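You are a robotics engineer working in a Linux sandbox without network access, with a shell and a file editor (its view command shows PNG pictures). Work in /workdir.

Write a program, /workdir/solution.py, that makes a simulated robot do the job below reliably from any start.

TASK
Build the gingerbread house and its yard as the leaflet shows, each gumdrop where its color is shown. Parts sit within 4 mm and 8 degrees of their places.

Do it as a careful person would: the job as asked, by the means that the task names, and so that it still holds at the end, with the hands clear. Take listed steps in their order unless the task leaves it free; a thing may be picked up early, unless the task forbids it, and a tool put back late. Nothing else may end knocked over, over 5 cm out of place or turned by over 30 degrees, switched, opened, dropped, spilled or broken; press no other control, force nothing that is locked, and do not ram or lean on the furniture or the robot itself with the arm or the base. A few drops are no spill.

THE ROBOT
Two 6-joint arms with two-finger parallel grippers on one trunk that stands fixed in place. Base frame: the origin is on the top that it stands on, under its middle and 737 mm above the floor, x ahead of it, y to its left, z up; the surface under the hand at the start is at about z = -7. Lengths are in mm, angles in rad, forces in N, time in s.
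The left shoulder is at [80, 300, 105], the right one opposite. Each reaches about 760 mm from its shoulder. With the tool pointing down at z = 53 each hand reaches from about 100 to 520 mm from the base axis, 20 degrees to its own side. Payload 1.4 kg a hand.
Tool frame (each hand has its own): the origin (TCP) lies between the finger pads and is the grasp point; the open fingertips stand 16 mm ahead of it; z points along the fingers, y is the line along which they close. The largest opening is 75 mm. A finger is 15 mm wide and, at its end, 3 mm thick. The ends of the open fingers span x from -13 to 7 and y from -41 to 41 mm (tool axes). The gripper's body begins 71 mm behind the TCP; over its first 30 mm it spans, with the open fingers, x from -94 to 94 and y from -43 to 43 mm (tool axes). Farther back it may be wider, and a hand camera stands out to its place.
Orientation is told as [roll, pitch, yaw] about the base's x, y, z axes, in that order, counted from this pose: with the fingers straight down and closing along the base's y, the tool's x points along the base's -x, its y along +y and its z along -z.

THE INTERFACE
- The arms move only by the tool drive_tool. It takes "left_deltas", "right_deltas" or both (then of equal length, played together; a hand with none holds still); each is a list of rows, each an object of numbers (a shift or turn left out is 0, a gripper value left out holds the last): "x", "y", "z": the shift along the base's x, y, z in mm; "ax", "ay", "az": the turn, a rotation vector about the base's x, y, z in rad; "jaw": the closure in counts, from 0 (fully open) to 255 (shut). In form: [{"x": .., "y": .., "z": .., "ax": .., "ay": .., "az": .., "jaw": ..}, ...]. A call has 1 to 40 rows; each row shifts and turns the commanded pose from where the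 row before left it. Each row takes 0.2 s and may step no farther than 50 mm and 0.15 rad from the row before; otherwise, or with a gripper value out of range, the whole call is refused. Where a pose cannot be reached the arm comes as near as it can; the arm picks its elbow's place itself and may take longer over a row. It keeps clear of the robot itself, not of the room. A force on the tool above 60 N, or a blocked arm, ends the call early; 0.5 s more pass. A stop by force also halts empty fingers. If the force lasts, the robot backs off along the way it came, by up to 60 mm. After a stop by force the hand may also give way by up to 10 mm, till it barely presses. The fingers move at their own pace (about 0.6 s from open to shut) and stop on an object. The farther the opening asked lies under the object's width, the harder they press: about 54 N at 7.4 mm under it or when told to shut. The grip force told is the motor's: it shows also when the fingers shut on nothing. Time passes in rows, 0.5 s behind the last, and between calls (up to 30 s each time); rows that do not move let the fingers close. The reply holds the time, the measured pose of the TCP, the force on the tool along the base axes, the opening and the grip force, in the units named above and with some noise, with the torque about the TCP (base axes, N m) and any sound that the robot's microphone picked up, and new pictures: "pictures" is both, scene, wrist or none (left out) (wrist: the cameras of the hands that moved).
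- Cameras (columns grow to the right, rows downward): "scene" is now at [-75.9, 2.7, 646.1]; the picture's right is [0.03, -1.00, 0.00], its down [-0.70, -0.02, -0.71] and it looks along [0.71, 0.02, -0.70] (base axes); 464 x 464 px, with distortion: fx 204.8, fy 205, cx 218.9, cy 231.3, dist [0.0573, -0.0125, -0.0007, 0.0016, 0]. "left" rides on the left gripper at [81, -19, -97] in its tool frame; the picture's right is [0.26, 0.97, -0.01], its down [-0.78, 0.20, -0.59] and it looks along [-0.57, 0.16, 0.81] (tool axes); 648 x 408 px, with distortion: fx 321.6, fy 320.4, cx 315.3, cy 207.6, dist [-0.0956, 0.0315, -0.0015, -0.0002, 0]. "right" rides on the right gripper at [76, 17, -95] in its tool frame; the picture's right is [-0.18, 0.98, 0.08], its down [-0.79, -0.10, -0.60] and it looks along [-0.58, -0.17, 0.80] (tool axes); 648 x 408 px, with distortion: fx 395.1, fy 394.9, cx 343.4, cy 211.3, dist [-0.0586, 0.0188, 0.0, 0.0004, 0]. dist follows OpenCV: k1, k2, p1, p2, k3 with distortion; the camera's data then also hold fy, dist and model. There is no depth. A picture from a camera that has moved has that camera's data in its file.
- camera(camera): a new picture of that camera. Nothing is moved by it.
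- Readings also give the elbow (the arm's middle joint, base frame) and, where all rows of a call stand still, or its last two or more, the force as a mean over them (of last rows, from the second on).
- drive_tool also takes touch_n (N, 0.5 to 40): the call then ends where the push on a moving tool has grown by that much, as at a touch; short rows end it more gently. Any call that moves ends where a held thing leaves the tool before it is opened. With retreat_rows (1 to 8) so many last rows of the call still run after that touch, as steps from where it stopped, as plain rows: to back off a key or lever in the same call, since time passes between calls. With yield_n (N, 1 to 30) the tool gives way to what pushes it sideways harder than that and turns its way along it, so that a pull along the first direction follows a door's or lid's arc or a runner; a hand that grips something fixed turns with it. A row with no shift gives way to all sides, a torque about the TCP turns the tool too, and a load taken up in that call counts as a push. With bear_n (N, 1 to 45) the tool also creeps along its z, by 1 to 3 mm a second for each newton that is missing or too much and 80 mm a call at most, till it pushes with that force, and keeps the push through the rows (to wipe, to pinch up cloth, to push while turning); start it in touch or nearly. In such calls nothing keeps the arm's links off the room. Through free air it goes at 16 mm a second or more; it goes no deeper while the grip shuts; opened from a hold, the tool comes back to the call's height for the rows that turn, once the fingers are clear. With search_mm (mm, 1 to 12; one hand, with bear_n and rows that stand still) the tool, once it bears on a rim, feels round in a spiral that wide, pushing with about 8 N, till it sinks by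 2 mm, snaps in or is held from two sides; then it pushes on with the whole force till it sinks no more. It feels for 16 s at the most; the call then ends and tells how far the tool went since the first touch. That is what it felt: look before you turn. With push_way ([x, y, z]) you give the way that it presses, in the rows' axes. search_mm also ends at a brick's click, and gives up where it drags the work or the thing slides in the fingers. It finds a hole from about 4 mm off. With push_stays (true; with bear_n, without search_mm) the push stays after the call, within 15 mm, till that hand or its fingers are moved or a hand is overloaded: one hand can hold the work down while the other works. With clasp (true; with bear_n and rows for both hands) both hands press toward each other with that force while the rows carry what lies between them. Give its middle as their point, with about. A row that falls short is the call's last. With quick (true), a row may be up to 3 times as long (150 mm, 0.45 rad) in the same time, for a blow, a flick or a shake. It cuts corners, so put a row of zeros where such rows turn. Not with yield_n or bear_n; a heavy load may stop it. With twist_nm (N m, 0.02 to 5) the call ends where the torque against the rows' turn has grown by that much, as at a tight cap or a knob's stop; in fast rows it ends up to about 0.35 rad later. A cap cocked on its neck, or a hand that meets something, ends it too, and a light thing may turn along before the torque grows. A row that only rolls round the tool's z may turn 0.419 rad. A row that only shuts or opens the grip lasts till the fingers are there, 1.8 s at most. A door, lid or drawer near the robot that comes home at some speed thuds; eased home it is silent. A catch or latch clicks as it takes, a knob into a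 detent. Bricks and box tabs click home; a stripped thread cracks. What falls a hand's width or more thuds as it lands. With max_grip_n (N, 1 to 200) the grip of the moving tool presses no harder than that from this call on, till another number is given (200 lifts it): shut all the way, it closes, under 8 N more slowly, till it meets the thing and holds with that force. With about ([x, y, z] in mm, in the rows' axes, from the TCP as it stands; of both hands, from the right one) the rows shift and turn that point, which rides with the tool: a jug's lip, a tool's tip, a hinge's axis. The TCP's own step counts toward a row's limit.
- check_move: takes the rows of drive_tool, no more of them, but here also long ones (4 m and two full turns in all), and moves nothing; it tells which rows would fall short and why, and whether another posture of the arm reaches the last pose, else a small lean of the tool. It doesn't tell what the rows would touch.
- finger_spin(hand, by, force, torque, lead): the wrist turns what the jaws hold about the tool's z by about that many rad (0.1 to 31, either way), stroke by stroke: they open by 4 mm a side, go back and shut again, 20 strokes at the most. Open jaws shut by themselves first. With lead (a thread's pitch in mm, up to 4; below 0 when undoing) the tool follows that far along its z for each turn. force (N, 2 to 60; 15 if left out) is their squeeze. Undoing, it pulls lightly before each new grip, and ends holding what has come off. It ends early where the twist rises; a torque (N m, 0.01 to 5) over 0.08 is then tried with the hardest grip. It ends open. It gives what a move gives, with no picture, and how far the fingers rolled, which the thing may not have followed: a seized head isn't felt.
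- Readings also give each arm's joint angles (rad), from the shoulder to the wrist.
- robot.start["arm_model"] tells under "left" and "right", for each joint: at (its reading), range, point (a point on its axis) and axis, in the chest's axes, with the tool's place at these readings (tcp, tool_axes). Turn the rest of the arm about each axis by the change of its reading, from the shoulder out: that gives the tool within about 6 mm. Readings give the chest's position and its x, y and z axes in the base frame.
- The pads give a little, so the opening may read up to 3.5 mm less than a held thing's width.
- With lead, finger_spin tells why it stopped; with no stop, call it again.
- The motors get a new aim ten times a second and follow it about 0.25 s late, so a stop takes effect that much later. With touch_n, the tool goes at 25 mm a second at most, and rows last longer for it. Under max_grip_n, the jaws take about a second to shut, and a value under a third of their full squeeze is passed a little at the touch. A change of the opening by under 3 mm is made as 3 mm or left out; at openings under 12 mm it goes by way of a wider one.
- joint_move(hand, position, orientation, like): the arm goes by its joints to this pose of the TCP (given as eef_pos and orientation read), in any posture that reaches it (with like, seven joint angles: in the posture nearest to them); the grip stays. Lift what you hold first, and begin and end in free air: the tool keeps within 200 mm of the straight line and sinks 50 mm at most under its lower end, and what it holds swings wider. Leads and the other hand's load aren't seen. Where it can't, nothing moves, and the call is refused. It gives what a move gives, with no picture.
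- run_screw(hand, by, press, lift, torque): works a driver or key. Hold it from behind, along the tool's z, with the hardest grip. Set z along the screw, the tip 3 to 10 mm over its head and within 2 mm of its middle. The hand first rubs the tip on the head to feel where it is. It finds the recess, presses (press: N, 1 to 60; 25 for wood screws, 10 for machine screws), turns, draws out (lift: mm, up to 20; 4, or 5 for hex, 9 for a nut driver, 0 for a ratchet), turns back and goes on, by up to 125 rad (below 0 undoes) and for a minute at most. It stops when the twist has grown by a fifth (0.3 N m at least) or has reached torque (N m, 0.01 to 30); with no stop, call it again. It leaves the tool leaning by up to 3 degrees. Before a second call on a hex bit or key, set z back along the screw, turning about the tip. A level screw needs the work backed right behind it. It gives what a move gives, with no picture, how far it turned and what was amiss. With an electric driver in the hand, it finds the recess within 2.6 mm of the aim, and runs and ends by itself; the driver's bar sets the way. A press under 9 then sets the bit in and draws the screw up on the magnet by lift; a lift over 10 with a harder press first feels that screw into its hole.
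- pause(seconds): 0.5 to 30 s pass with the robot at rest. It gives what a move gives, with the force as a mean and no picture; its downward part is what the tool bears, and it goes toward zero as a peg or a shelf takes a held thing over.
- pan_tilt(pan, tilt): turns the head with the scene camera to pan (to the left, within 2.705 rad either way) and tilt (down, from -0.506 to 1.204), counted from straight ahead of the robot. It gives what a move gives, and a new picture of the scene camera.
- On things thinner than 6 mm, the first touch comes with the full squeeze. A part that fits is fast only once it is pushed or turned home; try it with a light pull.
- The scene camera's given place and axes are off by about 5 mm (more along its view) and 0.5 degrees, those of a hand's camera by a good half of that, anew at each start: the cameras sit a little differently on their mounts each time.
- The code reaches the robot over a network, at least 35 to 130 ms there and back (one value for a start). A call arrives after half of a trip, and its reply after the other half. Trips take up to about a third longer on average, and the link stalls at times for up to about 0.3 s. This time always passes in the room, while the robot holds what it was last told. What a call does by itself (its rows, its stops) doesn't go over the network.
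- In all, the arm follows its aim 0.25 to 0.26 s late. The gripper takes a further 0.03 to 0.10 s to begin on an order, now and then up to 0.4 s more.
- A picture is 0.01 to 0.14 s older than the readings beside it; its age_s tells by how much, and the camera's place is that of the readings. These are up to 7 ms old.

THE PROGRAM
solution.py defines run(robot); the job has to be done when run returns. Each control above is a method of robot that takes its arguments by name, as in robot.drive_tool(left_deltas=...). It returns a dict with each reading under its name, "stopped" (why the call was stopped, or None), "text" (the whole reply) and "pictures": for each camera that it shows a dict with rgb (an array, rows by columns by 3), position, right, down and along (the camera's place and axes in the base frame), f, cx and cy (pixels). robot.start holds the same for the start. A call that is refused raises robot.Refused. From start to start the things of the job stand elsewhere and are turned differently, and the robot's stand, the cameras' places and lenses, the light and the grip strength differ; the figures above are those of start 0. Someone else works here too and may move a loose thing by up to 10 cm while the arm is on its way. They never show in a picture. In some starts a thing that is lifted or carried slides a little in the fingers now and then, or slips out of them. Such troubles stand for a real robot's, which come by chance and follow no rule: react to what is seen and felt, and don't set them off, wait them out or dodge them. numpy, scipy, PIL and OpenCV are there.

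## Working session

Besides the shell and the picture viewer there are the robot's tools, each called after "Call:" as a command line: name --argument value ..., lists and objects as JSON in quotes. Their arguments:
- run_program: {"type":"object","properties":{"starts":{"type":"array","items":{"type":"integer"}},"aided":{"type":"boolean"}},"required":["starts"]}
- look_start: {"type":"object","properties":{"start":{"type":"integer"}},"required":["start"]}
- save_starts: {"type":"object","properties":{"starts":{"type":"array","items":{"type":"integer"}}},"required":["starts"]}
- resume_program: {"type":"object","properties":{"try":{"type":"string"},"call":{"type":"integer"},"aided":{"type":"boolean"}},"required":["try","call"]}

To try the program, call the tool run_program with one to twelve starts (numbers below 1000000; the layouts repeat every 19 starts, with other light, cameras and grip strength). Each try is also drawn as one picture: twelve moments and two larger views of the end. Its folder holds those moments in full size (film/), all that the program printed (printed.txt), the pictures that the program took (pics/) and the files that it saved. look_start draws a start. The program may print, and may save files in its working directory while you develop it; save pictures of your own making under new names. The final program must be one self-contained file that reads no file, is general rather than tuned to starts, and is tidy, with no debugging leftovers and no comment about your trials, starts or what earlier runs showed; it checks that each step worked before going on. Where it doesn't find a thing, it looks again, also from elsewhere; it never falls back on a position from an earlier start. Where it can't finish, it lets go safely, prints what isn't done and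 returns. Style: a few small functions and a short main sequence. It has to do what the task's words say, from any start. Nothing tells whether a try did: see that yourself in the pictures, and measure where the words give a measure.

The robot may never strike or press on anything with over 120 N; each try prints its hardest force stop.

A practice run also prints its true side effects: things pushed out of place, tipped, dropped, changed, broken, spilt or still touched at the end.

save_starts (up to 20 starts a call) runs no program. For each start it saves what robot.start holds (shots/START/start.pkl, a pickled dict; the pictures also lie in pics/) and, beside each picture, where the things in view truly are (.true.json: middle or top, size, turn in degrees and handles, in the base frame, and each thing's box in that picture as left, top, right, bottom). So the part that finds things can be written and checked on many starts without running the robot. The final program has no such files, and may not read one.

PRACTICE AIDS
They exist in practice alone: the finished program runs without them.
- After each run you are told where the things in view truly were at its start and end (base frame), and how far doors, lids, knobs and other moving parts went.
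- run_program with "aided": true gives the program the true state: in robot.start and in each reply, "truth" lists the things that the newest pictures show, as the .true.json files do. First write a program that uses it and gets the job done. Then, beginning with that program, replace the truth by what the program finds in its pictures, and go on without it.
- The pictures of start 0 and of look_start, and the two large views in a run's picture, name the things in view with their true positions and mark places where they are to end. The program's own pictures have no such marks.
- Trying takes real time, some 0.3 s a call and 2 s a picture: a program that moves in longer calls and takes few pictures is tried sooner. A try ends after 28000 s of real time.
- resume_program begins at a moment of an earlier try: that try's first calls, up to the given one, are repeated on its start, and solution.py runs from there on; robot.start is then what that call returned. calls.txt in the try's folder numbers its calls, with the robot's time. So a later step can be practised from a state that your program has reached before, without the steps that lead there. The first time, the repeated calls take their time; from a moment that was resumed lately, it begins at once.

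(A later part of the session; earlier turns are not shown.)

Call:
run_program --starts '[318,328,23,331,334,339]' --aided true

```text
start 318: the program ran to its end; ended at 4615 s after 1477 calls; force stops 0; side effects: none; picture: runs/061_start318/film.png
truly, at the start (base frame, mm): gingerbread gable middle [385.0, 214.0, 58.0], turned 83.0 degrees; gingerbread wall middle [280.0, 217.0, 36.0], turned 85.0 degrees; gingerbread fence middle [390.0, 345.0, 20.0], turned 66.0 degrees; gingerbread tree middle [299.0, 342.0, 39.0], turned -103.0 degrees; gingerbread roof middle [217.0, -257.0, 22.0], turned 96.0 degrees; gingerbread gable middle [468.0, 196.0, 58.0], turned 84.0 degrees; gingerbread wall middle [317.0, 204.0, 36.0], turned 88.0 degrees; gingerbread fence middle [502.0, 318.0, 20.0], turned 98.0 degrees; gingerbread tree middle [330.0, 337.0, 39.0], turned 97.0 degrees; gingerbread roof middle [307.0, -238.0, 22.0], turned 102.0 degrees; chocolate ridge middle [395.0, -258.0, 17.0], turned -96.0 degrees; green gumdrop middle [442.0, -123.0, 13.0], turned -112.0 degrees; yellow gumdrop middle [425.0, -417.0, 13.0], turned 21.0 degrees; purple gumdrop middle [372.0, -466.0, 2.0], turned 24.0 degrees; marzipan pumpkin middle [436.0, -158.0, 17.0], turned 11.0 degrees; pastry work board middle [340.0, -24.0, 5.0], turned -96.0 degrees
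truly, at the end (base frame, mm): gingerbread gable middle [375.0, -28.0, 66.0], turned 85.0 degrees; gingerbread wall middle [338.0, 15.0, 44.0], turned 174.0 degrees; gingerbread fence middle [391.0, 342.0, 12.0], turned 84.0 degrees; gingerbread tree middle [322.0, 336.0, 18.0], turned -96.0 degrees; gingerbread roof middle [217.0, -257.0, 22.0], turned 96.0 degrees; gingerbread gable middle [295.0, -19.0, 66.0], turned 85.0 degrees; gingerbread wall middle [331.0, -63.0, 44.0], turned 174.0 degrees; gingerbread fence middle [502.0, 318.0, 20.0], turned 98.0 degrees; gingerbread tree middle [341.0, 341.0, 18.0], turned 94.0 degrees; gingerbread roof middle [307.0, -238.0, 22.0], turned 102.0 degrees; chocolate ridge middle [395.0, -258.0, 17.0], turned -96.0 degrees; wafer chimney middle [185.0, -395.0, 25.0], turned 53.0 degrees; red gumdrop middle [271.0, -438.0, 13.0], turned -134.0 degrees; green gumdrop middle [442.0, -123.0, 13.0], turned -112.0 degrees; yellow gumdrop middle [425.0, -417.0, 13.0], turned 21.0 degrees; purple gumdrop middle [372.0, -466.0, 2.0], turned 24.0 degrees
[1476] Stopped: the roof doesn't get to its place.
[1477] Not in place: roof, roof, ridge, chimney, fence, fence, tree, tree, pumpkin, red gumdrop, green gumdrop, yellow gumdrop, purple gumdrop.
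TRUE TILTS roof:0 fence:0 tree:72 roof:0 ridge:0 chimn:0 gumdr:0 gumdr:0 gumdr:0 gumdr:0 pumpk:0 leafl:0 gable:0 gable:0 wall:1 wall:0 fence:71 tree:72

start 328: the program ran to its end; ended at 2136 s after 1114 calls; force stops 0; side effects: none; picture: runs/061_start328/film.png
truly, at the start (base frame, mm): gingerbread gable middle [410.0, 200.0, 62.0], turned 93.0 degrees; gingerbread wall middle [279.0, 193.0, 41.0], turned 93.0 degrees; gingerbread fence middle [401.0, 345.0, 25.0], turned 95.0 degrees; gingerbread tree middle [293.0, 324.0, 44.0], turned -99.0 degrees; gingerbread roof middle [303.0, -260.0, 27.0], turned -85.0 degrees; gingerbread gable middle [462.0, 199.0, 62.0], turned 96.0 degrees; gingerbread wall middle [345.0, 196.0, 41.0], turned 93.0 degrees; gingerbread fence middle [453.0, 332.0, 25.0], turned 98.0 degrees; gingerbread tree middle [337.0, 327.0, 44.0], turned 93.0 degrees; gingerbread roof middle [380.0, -262.0, 27.0], turned 98.0 degrees; chocolate ridge middle [478.0, -243.0, 23.0], turned 87.0 degrees; wafer chimney middle [511.0, -288.0, 30.0], turned -120.0 degrees; yellow gumdrop middle [541.0, -103.0, 19.0], turned 178.0 degrees; purple gumdrop middle [501.0, -169.0, 19.0], turned -57.0 degrees; marzipan pumpkin middle [439.0, -344.0, 23.0], turned -20.0 degrees; iced cake board middle [352.0, -28.0, 18.0], turned -87.0 degrees
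truly, at the end (base frame, mm): gingerbread gable middle [419.0, -24.0, 69.0], turned 93.0 degrees; gingerbread wall middle [378.0, 11.0, 48.0], turned -177.0 degrees; gingerbread fence middle [263.0, 43.0, 33.0], turned 93.0 degrees; gingerbread tree middle [385.0, -123.0, 51.0], turned -87.0 degrees; gingerbread roof middle [383.0, -64.0, 98.0], turned -177.0 degrees; gingerbread gable middle [341.0, -29.0, 69.0], turned 93.0 degrees; gingerbread wall middle [382.0, -64.0, 48.0], turned -177.0 degrees; gingerbread fence middle [271.0, -110.0, 33.0], turned 93.0 degrees; gingerbread tree middle [375.0, 70.0, 51.0], turned -87.0 degrees; gingerbread roof middle [379.0, 11.0, 98.0], turned -177.0 degrees; chocolate ridge middle [380.0, -26.0, 115.0], turned 3.0 degrees; wafer chimney middle [380.0, -26.0, 128.0], turned -77.0 degrees; red gumdrop middle [305.0, -12.0, 26.0], turned -18.0 degrees; green gumdrop middle [306.0, -50.0, 26.0], turned -121.0 degrees; yellow gumdrop middle [270.0, -14.0, 26.0], turned -136.0 degrees; purple gumdrop middle [271.0, -51.0, 26.0], turned -63.0 degrees
[1114] The house and its yard are built.
TRUE TILTS gable:0 gable:0 wall:1 wall:0 roof:42 roof:42 ridge:0 chimn:0 fence:0 fence:0 tree:0 tree:0 pumpk:0 gumdr:0 gumdr:0 gumdr:0 gumdr:0

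start 23: the program ran to its end; ended at 2299 s after 1176 calls; force stops 0; side effects: none; picture: runs/061_start23/film.png
truly, at the start (base frame, mm): gingerbread gable middle [410.0, 227.0, 53.0], turned 84.0 degrees; gingerbread wall middle [293.0, 235.0, 32.0], turned 85.0 degrees; gingerbread fence middle [425.0, 357.0, 16.0], turned 84.0 degrees; gingerbread tree middle [311.0, 376.0, 35.0], turned 90.0 degrees; gingerbread roof middle [213.0, -199.0, 19.0], turned -95.0 degrees; gingerbread gable middle [454.0, 214.0, 53.0], turned 84.0 degrees; gingerbread wall middle [361.0, 226.0, 32.0], turned 75.0 degrees; gingerbread fence middle [475.0, 330.0, 16.0], turned 88.0 degrees; gingerbread tree middle [345.0, 363.0, 35.0], turned 80.0 degrees; gingerbread roof middle [321.0, -193.0, 19.0], turned 84.0 degrees; chocolate ridge middle [391.0, -202.0, 14.0], turned 79.0 degrees; wafer chimney middle [438.0, -91.0, 22.0], turned -164.0 degrees; red gumdrop middle [280.0, -388.0, 10.0], turned 19.0 degrees; green gumdrop middle [368.0, -426.0, -1.0], turned -42.0 degrees; yellow gumdrop middle [449.0, -202.0, 10.0], turned 110.0 degrees; purple gumdrop middle [344.0, -376.0, 10.0], turned -57.0 degrees
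truly, at the end (base frame, mm): gingerbread gable middle [305.0, 14.0, 61.0], turned 84.0 degrees; gingerbread wall middle [349.0, 46.0, 40.0], turned 173.0 degrees; gingerbread fence middle [240.0, 98.0, 24.0], turned 84.0 degrees; gingerbread tree middle [334.0, -88.0, 43.0], turned 84.0 degrees; gingerbread roof middle [340.0, -29.0, 89.0], turned -7.0 degrees; gingerbread gable middle [383.0, 4.0, 61.0], turned 84.0 degrees; gingerbread wall middle [340.0, -28.0, 40.0], turned -7.0 degrees; gingerbread fence middle [223.0, -55.0, 24.0], turned 84.0 degrees; gingerbread tree middle [355.0, 106.0, 43.0], turned -96.0 degrees; gingerbread roof middle [348.0, 47.0, 89.0], turned 173.0 degrees; chocolate ridge middle [343.0, 9.0, 107.0], turned -6.0 degrees; wafer chimney middle [343.0, 10.0, 120.0], turned -147.0 degrees; red gumdrop middle [272.0, 35.0, 18.0], turned 98.0 degrees; green gumdrop middle [267.0, -1.0, 18.0], turned -149.0 degrees; yellow gumdrop middle [237.0, 39.0, 18.0], turned 69.0 degrees; purple gumdrop middle [232.0, 2.0, 18.0], turned -148.0 degrees
[845] Trying again: the pumpkin isn't where it was.
[1176] The house and its yard are built.
TRUE TILTS gable:0 gable:0 wall:0 wall:0 roof:42 roof:42 ridge:0 chimn:0 fence:0 tree:0 tree:0 gumdr:0 gumdr:0 gumdr:0 gumdr:0 fence:0

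start 331: the program ran to its end; ended at 2792 s after 1402 calls; force stops 0; side effects: none; picture: runs/061_start331/film.png
truly, at the start (base frame, mm): gingerbread gable middle [356.0, 233.0, 61.0], turned 91.0 degrees; gingerbread wall middle [220.0, 232.0, 39.0], turned 91.0 degrees; gingerbread fence middle [341.0, 352.0, 23.0], turned 94.0 degrees; gingerbread roof middle [241.0, -235.0, 25.0], turned 103.0 degrees; gingerbread gable middle [424.0, 234.0, 61.0], turned 91.0 degrees; gingerbread wall middle [288.0, 233.0, 39.0], turned -90.0 degrees; gingerbread fence middle [437.0, 360.0, 23.0], turned 89.0 degrees; gingerbread tree middle [268.0, 390.0, 42.0], turned 86.0 degrees; gingerbread roof middle [325.0, -217.0, 25.0], turned 88.0 degrees; chocolate ridge middle [395.0, -211.0, 20.0], turned 101.0 degrees; red gumdrop middle [414.0, -374.0, 16.0], turned -27.0 degrees; green gumdrop middle [466.0, -234.0, 16.0], turned -44.0 degrees; yellow gumdrop middle [478.0, -385.0, 16.0], turned 123.0 degrees; purple gumdrop middle [318.0, -410.0, 16.0], turned -164.0 degrees; pastry work board middle [320.0, 0.0, 8.0], turned -89.0 degrees; gingerbread house leaflet middle [593.0, 27.0, 127.0], turned -89.0 degrees
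truly, at the end (base frame, mm): gingerbread gable middle [356.0, 0.0, 69.0], turned 91.0 degrees; gingerbread wall middle [315.0, 38.0, 47.0], turned -179.0 degrees; gingerbread fence middle [195.0, 78.0, 30.0], turned 91.0 degrees; gingerbread tree middle [457.0, -286.0, 10.0], turned -117.0 degrees; gingerbread roof middle [316.0, -40.0, 98.0], turned 1.0 degrees; gingerbread gable middle [274.0, -1.0, 69.0], turned 91.0 degrees; gingerbread wall middle [315.0, -40.0, 47.0], turned 1.0 degrees; gingerbread fence middle [198.0, -82.0, 30.0], turned -89.0 degrees; gingerbread tree middle [314.0, 101.0, 50.0], turned -89.0 degrees; gingerbread roof middle [314.0, 39.0, 98.0], turned -179.0 degrees; chocolate ridge middle [316.0, 1.0, 116.0], turned 1.0 degrees; wafer chimney middle [317.0, 2.0, 130.0], turned 56.0 degrees; red gumdrop middle [414.0, -374.0, 16.0], turned -27.0 degrees; green gumdrop middle [466.0, -235.0, 16.0], turned -44.0 degrees; yellow gumdrop middle [478.0, -385.0, 16.0], turned 123.0 degrees; purple gumdrop middle [318.0, -410.0, 16.0], turned -164.0 degrees
[459] Trying again: the ridge slipped out of the fingers.
[777] Trying again: the tree isn't where it was.
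[818] Trying again: the tree slipped out of the fingers.
[863] Trying again: the fingers missed the tree.
[1389] Trying again: no hand can take the tree to its place.
[1401] Stopped: the tree doesn't get to its place.
[1402] Not in place: tree, pumpkin, red gumdrop, green gumdrop, yellow gumdrop, purple gumdrop.
TRUE TILTS gumdr:0 gumdr:0 gumdr:0 gumdr:0 pumpk:6 leafl:0 gable:0 gable:0 wall:1 wall:0 roof:42 roof:42 ridge:0 chimn:0 fence:0 fence:0 tree:0 tree:90

start 334: the program ran to its end; ended at 2276 s after 1088 calls; force stops 0; side effects: none; picture: runs/061_start334/film.png
truly, at the start (base frame, mm): gingerbread gable middle [424.0, 262.0, 55.0], turned 79.0 degrees; gingerbread wall middle [276.0, 281.0, 33.0], turned 86.0 degrees; gingerbread fence middle [419.0, 405.0, 17.0], turned 84.0 degrees; gingerbread tree middle [266.0, 402.0, 36.0], turned -105.0 degrees; gingerbread roof middle [243.0, -171.0, 19.0], turned -95.0 degrees; gingerbread gable middle [488.0, 248.0, 55.0], turned 85.0 degrees; gingerbread wall middle [355.0, 266.0, 33.0], turned 86.0 degrees; gingerbread fence middle [498.0, 374.0, 17.0], turned 71.0 degrees; gingerbread tree middle [332.0, 396.0, 36.0], turned 101.0 degrees; gingerbread roof middle [334.0, -169.0, 19.0], turned -82.0 degrees; chocolate ridge middle [415.0, -174.0, 15.0], turned 124.0 degrees; wafer chimney middle [500.0, -99.0, 22.0], turned -4.0 degrees; red gumdrop middle [180.0, -17.0, -1.0], turned -77.0 degrees; green gumdrop middle [499.0, -61.0, 11.0], turned 163.0 degrees; yellow gumdrop middle [460.0, -306.0, 11.0], turned 4.0 degrees; purple gumdrop middle [358.0, -288.0, 11.0], turned 128.0 degrees
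truly, at the end (base frame, mm): gingerbread gable middle [390.0, 43.0, 62.0], turned -94.0 degrees; gingerbread wall middle [352.0, 84.0, 41.0], turned 176.0 degrees; gingerbread fence middle [240.0, 133.0, 25.0], turned 86.0 degrees; gingerbread tree middle [343.0, -54.0, 44.0], turned -94.0 degrees; gingerbread roof middle [347.0, 7.0, 91.0], turned 176.0 degrees; gingerbread gable middle [310.0, 49.0, 62.0], turned 86.0 degrees; gingerbread wall middle [347.0, 7.0, 41.0], turned 176.0 degrees; gingerbread fence middle [228.0, -24.0, 25.0], turned -94.0 degrees; gingerbread tree middle [357.0, 145.0, 44.0], turned -94.0 degrees; gingerbread roof middle [353.0, 85.0, 91.0], turned -4.0 degrees; chocolate ridge middle [350.0, 45.0, 109.0], turned 176.0 degrees; wafer chimney middle [350.0, 45.0, 123.0], turned 19.0 degrees; red gumdrop middle [274.0, 71.0, 19.0], turned -75.0 degrees; green gumdrop middle [273.0, 32.0, 19.0], turned 51.0 degrees; yellow gumdrop middle [239.0, 73.0, 19.0], turned -109.0 degrees; purple gumdrop middle [236.0, 35.0, 19.0], turned 21.0 degrees
[1088] The house and its yard are built.
TRUE TILTS gable:0 gable:0 wall:0 wall:0 roof:42 roof:42 ridge:0 chimn:0 fence:0 fence:0 tree:0 tree:0 gumdr:0 gumdr:0 gumdr:0 gumdr:0

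start 339: the program ran to its end; ended at 2616 s after 1458 calls; force stops 0; side effects: none; picture: runs/061_start339/film.png
truly, at the start (base frame, mm): gingerbread gable middle [380.0, 245.0, 63.0], turned 96.0 degrees; gingerbread wall middle [246.0, 231.0, 41.0], turned 96.0 degrees; gingerbread fence middle [386.0, 370.0, 25.0], turned 91.0 degrees; gingerbread tree middle [250.0, 351.0, 44.0], turned 82.0 degrees; gingerbread roof middle [295.0, -214.0, 27.0], turned 101.0 degrees; gingerbread gable middle [429.0, 239.0, 63.0], turned 114.0 degrees; gingerbread wall middle [313.0, 238.0, 41.0], turned 96.0 degrees; gingerbread fence middle [415.0, 404.0, 25.0], turned 102.0 degrees; gingerbread tree middle [281.0, 363.0, 44.0], turned 87.0 degrees; gingerbread roof middle [390.0, -205.0, 27.0], turned 91.0 degrees; chocolate ridge middle [468.0, -207.0, 22.0], turned -84.0 degrees; wafer chimney middle [544.0, -308.0, 30.0], turned 170.0 degrees; red gumdrop middle [514.0, -107.0, 19.0], turned -128.0 degrees; green gumdrop middle [276.0, -351.0, 19.0], turned -88.0 degrees; purple gumdrop middle [396.0, -431.0, 7.0], turned -130.0 degrees; marzipan pumpkin middle [565.0, -212.0, 11.0], turned 161.0 degrees
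truly, at the end (base frame, mm): gingerbread gable middle [322.0, 6.0, 71.0], turned 96.0 degrees; gingerbread wall middle [358.0, 49.0, 49.0], turned -174.0 degrees; gingerbread fence middle [236.0, 75.0, 33.0], turned 96.0 degrees; gingerbread tree middle [352.0, 109.0, 52.0], turned -84.0 degrees; gingerbread roof middle [366.0, -29.0, 100.0], turned 6.0 degrees; gingerbread gable middle [402.0, 15.0, 71.0], turned 96.0 degrees; gingerbread wall middle [365.0, -28.0, 49.0], turned -174.0 degrees; gingerbread fence middle [254.0, -82.0, 33.0], turned 96.0 degrees; gingerbread tree middle [373.0, -91.0, 52.0], turned 96.0 degrees; gingerbread roof middle [360.0, 49.0, 100.0], turned -174.0 degrees; chocolate ridge middle [363.0, 11.0, 118.0], turned -174.0 degrees; wafer chimney middle [364.0, 12.0, 132.0], turned -139.0 degrees; red gumdrop middle [283.0, 21.0, 26.0], turned -108.0 degrees; green gumdrop middle [287.0, -17.0, 26.0], turned -35.0 degrees; yellow gumdrop middle [247.0, 17.0, 26.0], turned 155.0 degrees; purple gumdrop middle [251.0, -22.0, 26.0], turned 107.0 degrees
[995] Trying again: the red gumdrop doesn't go into its place.
[1458] The house and its yard are built.
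TRUE TILTS gable:0 gable:0 wall:0 wall:0 roof:42 roof:42 ridge:0 chimn:0 fence:0 fence:0 tree:0 tree:0 pumpk:0 gumdr:0 gumdr:0 gumdr:0 gumdr:0
```

```bash
cd /workdir && grep -h "tuned" -A2 runs/061*/log.txt | grep "tuned\|grip" | cut -c1-80; cat tmp/lg.sh; bash tmp/lg.sh 061_start331 760 1402 140 | grep -v "judge\|cake [lr]" | head -90
```

```text
[557]    tuned 0.03
[566]    grip True w18.2 18.7/5.1
[516]    tuned -0.05
[528]    grip True w18.2 18.4/4.9
[566]    tuned 0.06
[576]    grip True w18.9 19.0/3.9
[524]    tuned 0.08
[534]    grip True w18.5 18.9/6.1
[595]    tuned 0.15
[608]    grip True w18.8 19.2/7.0
#!/bin/bash
# run from to
awk -v a=$2 -v b=$3 '{n=substr($1,2,length($1)-2)+0; if(n>=a&&n<=b) print}' /workdir/runs/$1/log.txt | grep -v "cake [lr]\|judge [34]\|SITS.*True\|held thing left" | cut -c1-${4:-200}
[770] INSPECT tree [-83.5 373.1  27.3] moved 1.1 tilt 0 q0.43 m0.45
[770]   PLAN left cost 0.3 to [152.3  -5.4  -8. ] hold [-0.  -4.5 45.7] tilts 20 20
[777] Trying again: the tree isn't where it was.
[796] INSPECT tree [-83.8 373.3  27.7] moved 0.5 tilt 0 q0.44 m0.49
[796]   PLAN left cost 1.4 to [146.9 -11.2  -8. ] hold [ 0.   5.5 43.9] tilts 40 40
[814]    grip True w6.1 5.5/9.1
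[818] Trying again: the tree slipped out of the fingers.
[837] INSPECT tree [-46.2 321.4  -4.5] moved 75.7 tilt 90 q0.46 m0.55
[839] INSPECT tree [-46.4 321.3  -4.2] moved 0.4 tilt 90 q0.51 m0.56
[839]   PLAN left cost 8.7 to [144.6 -42.2  -1.7] hold [-16.1   0.   34.2] tilts 30 26
[861]    grip False w32.9 30.0/0.0 29.0/0.0 28.0/0.1 27.0/0.1 26.0/0.1
[863] Trying again: the fingers missed the tree.
[882] INSPECT tree [-33.9 303.3  -3.7] moved 21.6 tilt 90 q0.51 m0.52
[884] INSPECT tree [-33.8 303.3  -3.6] moved 0.2 tilt 90 q0.50 m0.56
[884]   PLAN left cost 6.7 to [185.3 121.4  -2.4] hold [-14.3   0.   37.2] tilts 30 27
[908]    grip False w32.9 30.0/0.0 29.0/0.1 28.0/0.0 27.2/0.8 26.5/1.4
[910] Trying again: the fingers missed the tree.
[931] FOUND 17 pictures 223 tree [-23.8 288.8  -4.7]
[937] INSPECT tree [-24.8 289.3  -3.6] moved 1.6 tilt 90 q0.46 m0.48
[937]   PLAN left cost 15.2 to [152.4  36.4  -8. ] hold [-9.8  0.  43.1] tilts 40 50
[964]    grip True w32.9 31.0/1.9 30.8/4.0 29.8/5.1 29.2/7.2 29.0/9.9
[970] Trying again: the tree slipped out of the fingers.
[989] INSPECT tree [-25.5 288.1  -3. ] moved 12.3 tilt 90 q0.49 m0.54
[989]   PLAN left cost 15.4 to [145.1  -3.1  -8. ] hold [-9.8  0.  43.1] tilts 40 50
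[1017]    grip False w32.9 30.8/3.1 30.5/4.1 29.5/5.4 29.0/6.6 28.5/8.6
[1019] Trying again: the fingers missed the tree.
[1038] INSPECT tree [-24.9 288.5  -3.8] moved 0.8 tilt 90 q0.53 m0.58
[1038]   PLAN left cost 10.0 to [172.  -38.4  -1.2] hold [-14.9   0.   32.1] tilts 10 14
[1069]    grip False w32.9 30.5/0.0 29.5/0.0 28.5/0.0 27.5/0.1 26.5/0.1
[1071] Trying again: the fingers missed the tree.
[1090] INSPECT tree [-24.6 289.6  -3.7] moved 1.0 tilt 90 q0.46 m0.48
[1090]   PLAN left cost 6.1 to [157.2  46.1   4.2] hold [-14.    0.   31.5] tilts 0 8
[1103]    grip True w32.9 34.0/19.5
[1110]    held 2 (0.0 1.4 0.5 | -0.6 0.0 -0.1) q0.37 m0.49
[1116]    held 2 (-0.0 0.0 0.6 | -0.4 -0.0 -0.1) q0.38 m0.55
[1123]    lower 1.3,-0.2,9.3/1 0.9,-0.2,6.6/-0 -0.4,0.4,2.6/-0 -0.0,0.2,1.0/0
[1138]    grip False w32.9 30.0/0.1 29.0/0.1 28.0/0.0 27.0/0.0 26.0/0.2
[1149] FOUND 17 pictures 267 tree [157.3  80.   -3.6]
[1155] INSPECT tree [157.7  79.7  -4.4] moved 0.9 tilt 90 q0.47 m0.55
[1155]   PLAN right cost 6.8 to [161.4 -68.6  -3.6] hold [-14.3   0.   28.8] tilts 30 37
[1170]    grip True w32.9 32.8/14.5
[1177]    held 2 (0.1 0.8 0.6 | -0.7 0.0 0.1) q0.37 m0.45
[1184]    held 2 (0.2 0.3 0.1 | -0.5 0.1 0.2) q0.36 m0.46
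[1188]    held 2 (0.4 -0.3 -0.3 | -0.2 -0.0 0.1) q0.35 m0.47
[1191]    lower -0.1,-0.5,7.1/-0 1.0,0.9,6.2/-1
[1206]    grip False w32.9 30.8/0.1 29.8/0.0 28.8/0.1 27.8/0.1 26.8/0.0
[1213] INSPECT tree [165.3 -31.5  -4.5] moved 6.7 tilt 90 q0.45 m0.51
[1213]   PLAN left cost 7.2 to [169.8  67.5  -4.9] hold [-14.8   0.   34.7] tilts 20 4
[1239]    grip False w32.9 30.0/0.0 29.0/0.0 28.0/0.1 28.0/0.1 26.0/0.1
[1241] Trying again: the fingers missed the tree.
[1259] INSPECT tree [160.4 -53.1  -4.4] moved 19.9 tilt 90 q0.45 m0.49
[1261] INSPECT tree [160.5 -53.6  -4.7] moved 0.5 tilt 90 q0.44 m0.49
[1261]   PLAN right cost 7.0 to [-152.8  -94.   -11.2] hold [-13.4   0.   26.4] tilts 40 35
[1276]    grip True w32.9 33.2/12.4
[1283]    held 2 (-0.4 -0.9 0.8 | -0.2 -0.2 0.3) q0.34 m0.30
[1290]    held 2 (0.1 -0.3 -0.4 | 0.0 0.3 -0.0) q0.38 m0.35
[1296]    lower -0.5,-2.2,5.9/0 -0.4,-0.5,1.4/1 -0.2,-0.0,-0.4/0
[1311]    grip False w32.9 30.2/0.1 29.2/0.1 28.2/0.1 27.2/0.1 26.2/0.0
[1318] INSPECT tree [-184.3  -76.9  -16.5] moved 1.1 tilt 90 q0.43 m0.39
[1318]   PLAN right cost 7.3 to [ 137.9 -268.    10.3] hold [-13.4   0.   26.4] tilts 40 29
[1334]    grip True w32.9 33.0/14.5
[1342]    held 2 (1.2 -1.3 -0.0 | 0.5 0.8 0.1) q0.36 m0.37
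[1345]    held 2 (0.6 -0.5 -0.6 | -0.2 0.0 0.1) q0.36 m0.32
[1351]    held 2 (-0.2 0.2 0.1 | -0.1 0.2 0.1) q0.38 m0.34
[1358]    lower 0.2,-0.3,7.5/-1 -0.2,-0.5,3.3/0 -0.3,-0.0,-0.0/0
[1373]    grip False w32.9 30.0/0.1 29.0/0.0 28.0/0.1 27.0/0.1 26.0/0.1
[1382] FOUND 17 pictures 315 tree [ 165.7 -283.6   -6.6]
[1389] INSPECT tree [ 164.8 -283.1   -7.6] moved 1.4 tilt 90 q0.44 m0.52
[1389] Trying again: no hand can take the tree to its place.
[1401] Stopped: the tree doesn't get to its place.
[1402] Not in place: tree, pumpkin, red gumdrop, green gumdrop, yellow gumdrop, purple gumdrop.
[1402] END pictures 323 cpu 381 time 2791.7
```

```bash
cd /workdir && cat src/90_main.py && sed -n 56,200p src/70_plan.py
```

```text
# ---------------------------------------------------------------- the job

BEARS = {GABLE: (WALL, ROOF, RIDGE), WALL: (ROOF,), RIDGE: (CHIMNEY,)}
HUNG_ON_A_BEAD = turned(Z, np.arange(8) * np.pi / 4) @ pose(6.8 * X, 0.24 * Y) @ pose(-8 * X)


def sits(part, goal):
    """Whether a part is well at its goal, in one of its symmetric turns."""
    off = inv(goal) @ part.pose
    cosines = [off[2, 2]] + [abs(off[0, 0])] * (len(HOLDS[part.shape].symmetries) == 2)
    return norm(carry(off, part.shape.middle) - part.shape.middle) < 3.3 and min(cosines) > np.cos(np.radians(7))


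def leans(bench, part, goal, views=()):
    """Whether a round part hangs on a bead of its ring; it is looked at from more sides till it clearly stands upright."""
    def fitted(frame):
        return fit_edges(part.shape, frame, views, others + bench.cake[1:], (1, 1, 0.3, 0.01, 0.01, 0.01), pose(part.middle))

    if part.shape not in (PUMPKIN, *GUMDROPS.values()):
        return False
    others, views = bench.others(part), list(views)
    for count, lead in ((2 - len(views), 0.06), (1, 0.06), (1, 0.04), (1, 0)):
        for _ in range(count):
            views.append(located(bench, look_at(bench, part, others, views)))
        tipped = max(map(fitted, goal @ HUNG_ON_A_BEAD), key=lambda thing: thing.fit.quality)
        if fitted(goal).fit.quality > tipped.fit.quality + lead:
            return False
    part.pose = tipped.pose
    return True


def spare_part(bench, place, plan):
    """The nearest of the loose parts that fit a place."""
    spare = [part for part in bench.parts if part.shape is place.kind and all(part is not each.part for each in plan)]
    return min(spare, key=lambda each: norm(each.middle - place.goal[:3, 3]), default=None)


def advance(bench, place, part):
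    """Take a part one leg toward its place; True once it is seen to sit there."""
    follow_cake(bench, -1 if part and part.middle[1] < 0 else 1)
    if part is None:
        find_parts(bench, NEAR_BOARD, 6)
    elif place.tries % 5 == 0 or not inspect(bench, part):
        look_again(bench, part)
    elif sits(part, place.goal) and not leans(bench, part, place.goal):
        return True
    else:
        leg = plan_move(bench, part, place.goal)
        take(bench, part, leg)
        seen = put(bench, leg.arm, leg.end, leg.lifts[1], leg.opening)
        return seen and sits(part, place.goal) and not leans(bench, part, place.goal)
    return False


def clear_hands(bench):
    """Set down what a hand still holds, and take both hands away."""
    for arm in sorted(bench.arms * 3, key=lambda each: not each.held):
        with suppress(Trouble):
            if arm.held:
                set_aside(bench, arm)
            bench.park(arm)
            arm.rezero()


def review(bench, plan):
    """Look the work over; a part that doesn't sit any more is loose again, unless it bears another one."""
    views, filled = [], [place for place in plan if place.part]
    with suppress(Trouble):
        follow_cake(bench, 1)
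    for point in grid([-60], (70, -70), [20]).repeat(2, 0) + np.outer((0, 90, 0, 90), X):
        with suppress(Trouble):
            views.append(located(bench, overview(bench, point, views)))
    for place in filled:
        part, goal = place.part, place.goal
        found = views and Search(place.kind, views, bench.others(part)).judge(part.pose, SETTLED)
        with suppress(Trouble):
            there = found and found.likely and sits(found, goal) or inspect(bench, part) and sits(part, goal)
            place.done = there and not leans(bench, part, goal, views)
        if not place.done and not any(each.kind in BEARS.get(place.kind, ()) for each in filled):
            place.part = None


def build(bench, plan):
    """Fill the places in their order, and look the work over after each mishap and at the end."""
    while place := next((each for each in plan if not each.part), None):
        place.tries += 1
        if place.tries > 16 or any(arm.held for arm in bench.arms):
            raise Trouble(f"the {place.kind.name} doesn't get to its place")
        part = spare_part(bench, place, plan)
        try:
            place.done = advance(bench, place, part)
        except Trouble as trouble:
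            print(f"Trying again: {trouble}.")
            for arm in bench.arms:
                arm.failed.append(arm.meant)
            clear_hands(bench)
            review(bench, plan)
        if place.done:
            place.part = part
            for arm in bench.arms:
                arm.failed.clear()
            if all(each.part for each in plan):
                review(bench, plan)


def run(robot):
    bench, plan = Bench(robot), places(GUMDROPS)
    try:
        survey(bench)
        plan = places(read_leaflet(bench))
        build(bench, plan)
    except (Trouble, robot.Refused) as trouble:
        print(f"Stopped: {trouble}.")
    clear_hands(bench)
    missing = [place.kind.name for place in plan if not place.done]
    print("Not in place: " + ", ".join(missing) + "." if missing else "The house and its yard are built.")

class Site:
    """What it costs one arm to take hold of a part, or to let go of it, at one pose, with fingers so much askew."""

    def __init__(self, bench, arm, part, frame, askew):
        other = bench.other(arm)
        self.arm, self.holds, self.things = arm, HOLDS[part.shape], bench.scenery(part) + [other.as_thing(other.parked)]
        self.frames, lifts = frame @ self.holds.symmetries, pose(np.outer(np.arange(25, 121, 5), Z))
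        self.lift = lifts[clearance(self.things, carry(lifts @ frame, part.shape.skin[:300, :3]), 0, 10).argmax()]
        base = carry(frame, part.shape.edges[:, :3])[:, 2].min()
        if base < ground(frame[:3, 3]) + 6:
            self.things.append(Thing(Block((-25, -25, -20), (25, 25, 0)), pose((*frame[:2, 3], base))))
        self.things.append(Thing(part.shape, frame))
        self.tools = self.holds.tools @ turned(X, askew)
        tools = self.frames @ self.tools[:, None]
        self.costs, downward = np.full(tools.shape[:2], np.inf), tools[..., 2, 2] < -0.25
        joints, margins = arm.reach(self.passages(tools[downward]))
        self.costs[downward] = (barred(margins[:, :-1].min(1) < 0.025) + 0.03 / margins.min(1).clip(0.025)
                                + 1 + tools[downward][:, 2, 2] + arm.reluctance(joints[:, 1]) + 40 * abs(askew))
        self.checked = np.isinf(self.costs)

    def passages(self, tools):
        """The poses that the hand passes on its way in and out."""
        lifted = [sized(self.lift, share) @ tools for share in (0.4, 1)]
        return np.stack([tools @ back for back in BACKED_OFF[:3]] + lifted + [tools @ BACKED_OFF[-1]], 1)

    def full_costs(self, rows):
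        """The least cost of each of these holds, with what it adds that things stand near or in the camera's way."""
        which, turns = np.nonzero(~self.checked[rows])
        if len(which):
            joints = self.arm.joints_for(self.passages(self.frames[turns] @ self.tools[rows[which]]))
            openings = np.c_[self.holds.openings, self.holds.widths + 1][rows[which]].repeat((joints.shape[1], 1), 1)
            centres, radii = self.arm.balls(np.hstack([joints, joints[:, :1]]), openings)
            gaps = np.minimum(clearance(self.things[:-1], centres[..., 3:, :], 1.25 * radii[3:], 8).min(1),
                              clearance(self.things[-1:], centres[:, :3], radii, 8).min(1) * 2)
            gaps = np.minimum(gaps, self.arm.gap_to_robot(joints, openings[:, :1]).min(1) / 3 - 1)
            self.costs[rows[which], turns] += barred(gaps < -1) + np.interp(gaps, (-1, 0.5, 1.5, 3, 8), (7, 1.5, 0.65, 0.25, 0))
            eyes = (self.arm.frames(joints[:, 1])[:, 6] @ self.arm.mount)[:, :3, 3]
            sight = np.linspace(self.things[-1].middle + 10 * Z, eyes, 12, axis=1)[:, 1:]
            self.costs[rows[which], turns] += ramp(clearance(self.things[:-1], sight, 0, 10), 9, 3)
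            self.checked[rows] = True
        return self.costs[rows].min(1)


def plan_leg(start, end):
    """The best hold for taking a part from one site to another; its cost is infinite if there is none."""
    holds = start.holds
    rough = start.costs.min(1) + end.costs.min(1)
    best, cost = cheapest(holds.costs + rough, lambda rows: start.full_costs(rows) + end.full_costs(rows) - rough[rows])
    if best is None:
        return SimpleNamespace(cost=cost)
    turn = holds.symmetries[start.costs[best].argmin()]
    return SimpleNamespace(arm=start.arm, hold=turn @ start.tools[best], grip=inv(turn @ end.tools[best]),
                           width=holds.widths[best], opening=holds.openings[best], lifts=(start.lift, end.lift),
                           end=end.frames[end.costs[best].argmin()] @ inv(turn), cost=cost)


def stages(bench, part, count=600):
    """Poses in which the part can stand on a free, level spot beside the cake board; the freest come first."""
    spots = RANDOM.uniform((-200, -400, 0), (180, 400, 0), (count, 3))
    frames = pose(spots + np.outer(ground(spots), Z)) @ turned(Z, RANDOM.uniform(0, 2 * np.pi, count))
    under = ground(carry(frames, grid(*zip(part.shape.low - 12, part.shape.high + 12))))
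    gaps = clearance(bench.scenery(part)[2:], carry(frames, part.shape.skin[:150, :3]), 0, 40)
    usable = (np.ptp(under, axis=1) == 0) & (gaps > 12)
    return frames[usable][np.argsort((abs(spots[:, 1]) / 12 - under[:, 0] / 2 - gaps + RANDOM.uniform(0, 30, count))[usable])]


def grounded(shape, frame):
    """The pose, shifted so that the shape rests on the origin."""
    return pose(-carry(frame, shape.middle)[0] * (X + Y) - carry(frame, shape.edges[:, :3]).min(0) * Z) @ frame


def righting(part):
    """The least turn, as a rotation vector, that brings a part to stand or to lie flat."""
    ups = (part.pose @ HOLDS[part.shape].symmetries @ inv(part.shape.stances[:2, None]))[..., :3, 2].reshape(-1, 3)
    up = ups[ups[:, 2].argmax()]
    return unit(np.cross(up, Z)) * np.arccos(up[2].clip(-1, 1))


def sites(bench, part, frame, askew=0.0):
    return [Site(bench, arm, part, frame, askew) for arm in bench.arms]


def best_leg(starts, ends):
    return min(map(plan_leg, starts, itertools.cycle(ends)), key=lambda leg: leg.cost)


def nearest_stance(part):
    """The stance that a part is nearest to, and whether it lies in that."""
    stance = min(part.shape.stances[:2], key=lambda each: abs(each[2, 2] - part.pose[2, 2]))
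    return stance, stance[2, 2] < 0.5


def detours(part, spots):
    """Ways by a spot: how the part is set down, how it then rests, where it goes next (if not to its goal), and a cost.

    A gumdrop that lies is set down leaning, so that it tips onto its base."""
    stance, lies = nearest_stance(part)
    lean = pose(4 * Z, 0.5 * Y) if lies and part.shape in GUMDROPS.values() else np.eye(4)
    if part.shape is not CHIMNEY:
        yield from ((stage @ lean, stage, None, 0) for stage in spots[:30])
    if lies:
        yield from ((stage @ stance, stage @ stance, stage @ lean if lean[2, 3] else None, 3) for stage in spots[:20])


def best_way(bench, part, starts, ends, spots):
    """The first leg of the best way, which is the direct one or a detour."""
    best = best_leg(starts, ends)
    least = best.cost - 1
    for tried, (down, rest, onward, extra) in enumerate(detours(part, spots)):
        if least < 1.5 + 0.25 * tried:
            break
        middles = sites(bench, part, rest)
        later = best_leg(middles, ends if onward is None else sites(bench, part, onward)).cost + extra
        if later < least:
            first = best_leg(starts, middles if np.allclose(down, rest) else sites(bench, part, down))
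            if first.cost + later < least:
                best, least = first, first.cost + later
    return best


def plan_move(bench, part, goal):
    """The next leg of a part's way: to its goal or, where that is awkward, to a spot where it can be taken anew.

    A plate that stands too far away for a square grip is taken a little askew. Where no whole way is found,
    a part is set down nearer to a stance, and the way goes on from how it then rests."""
    starts, ends, spots = sites(bench, part, part.pose), sites(bench, part, goal), stages(bench, part)
    if best_leg(starts, ends).cost > 4 and not nearest_stance(part)[1] and len(HOLDS[part.shape].symmetries) == 2:
        starts += [site for askew in (0.06, -0.06, 0.12, -0.12) for site in sites(bench, part, part.pose, askew)]
    best = best_way(bench, part, starts, ends, spots)
    for share, stage in zip(np.linspace(1, 0, 60), itertools.cycle(spots)):
        if np.isinf(best.cost):
            turn = pose(turn=RANDOM.normal(share * righting(part), 0.15))
            best = best_leg(starts, sites(bench, part, stage @ grounded(part.shape, turn @ part.pose)))
    if np.isinf(best.cost):
        raise Trouble(f"no hand can take the {part.shape.name} to its place")
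    return best
```

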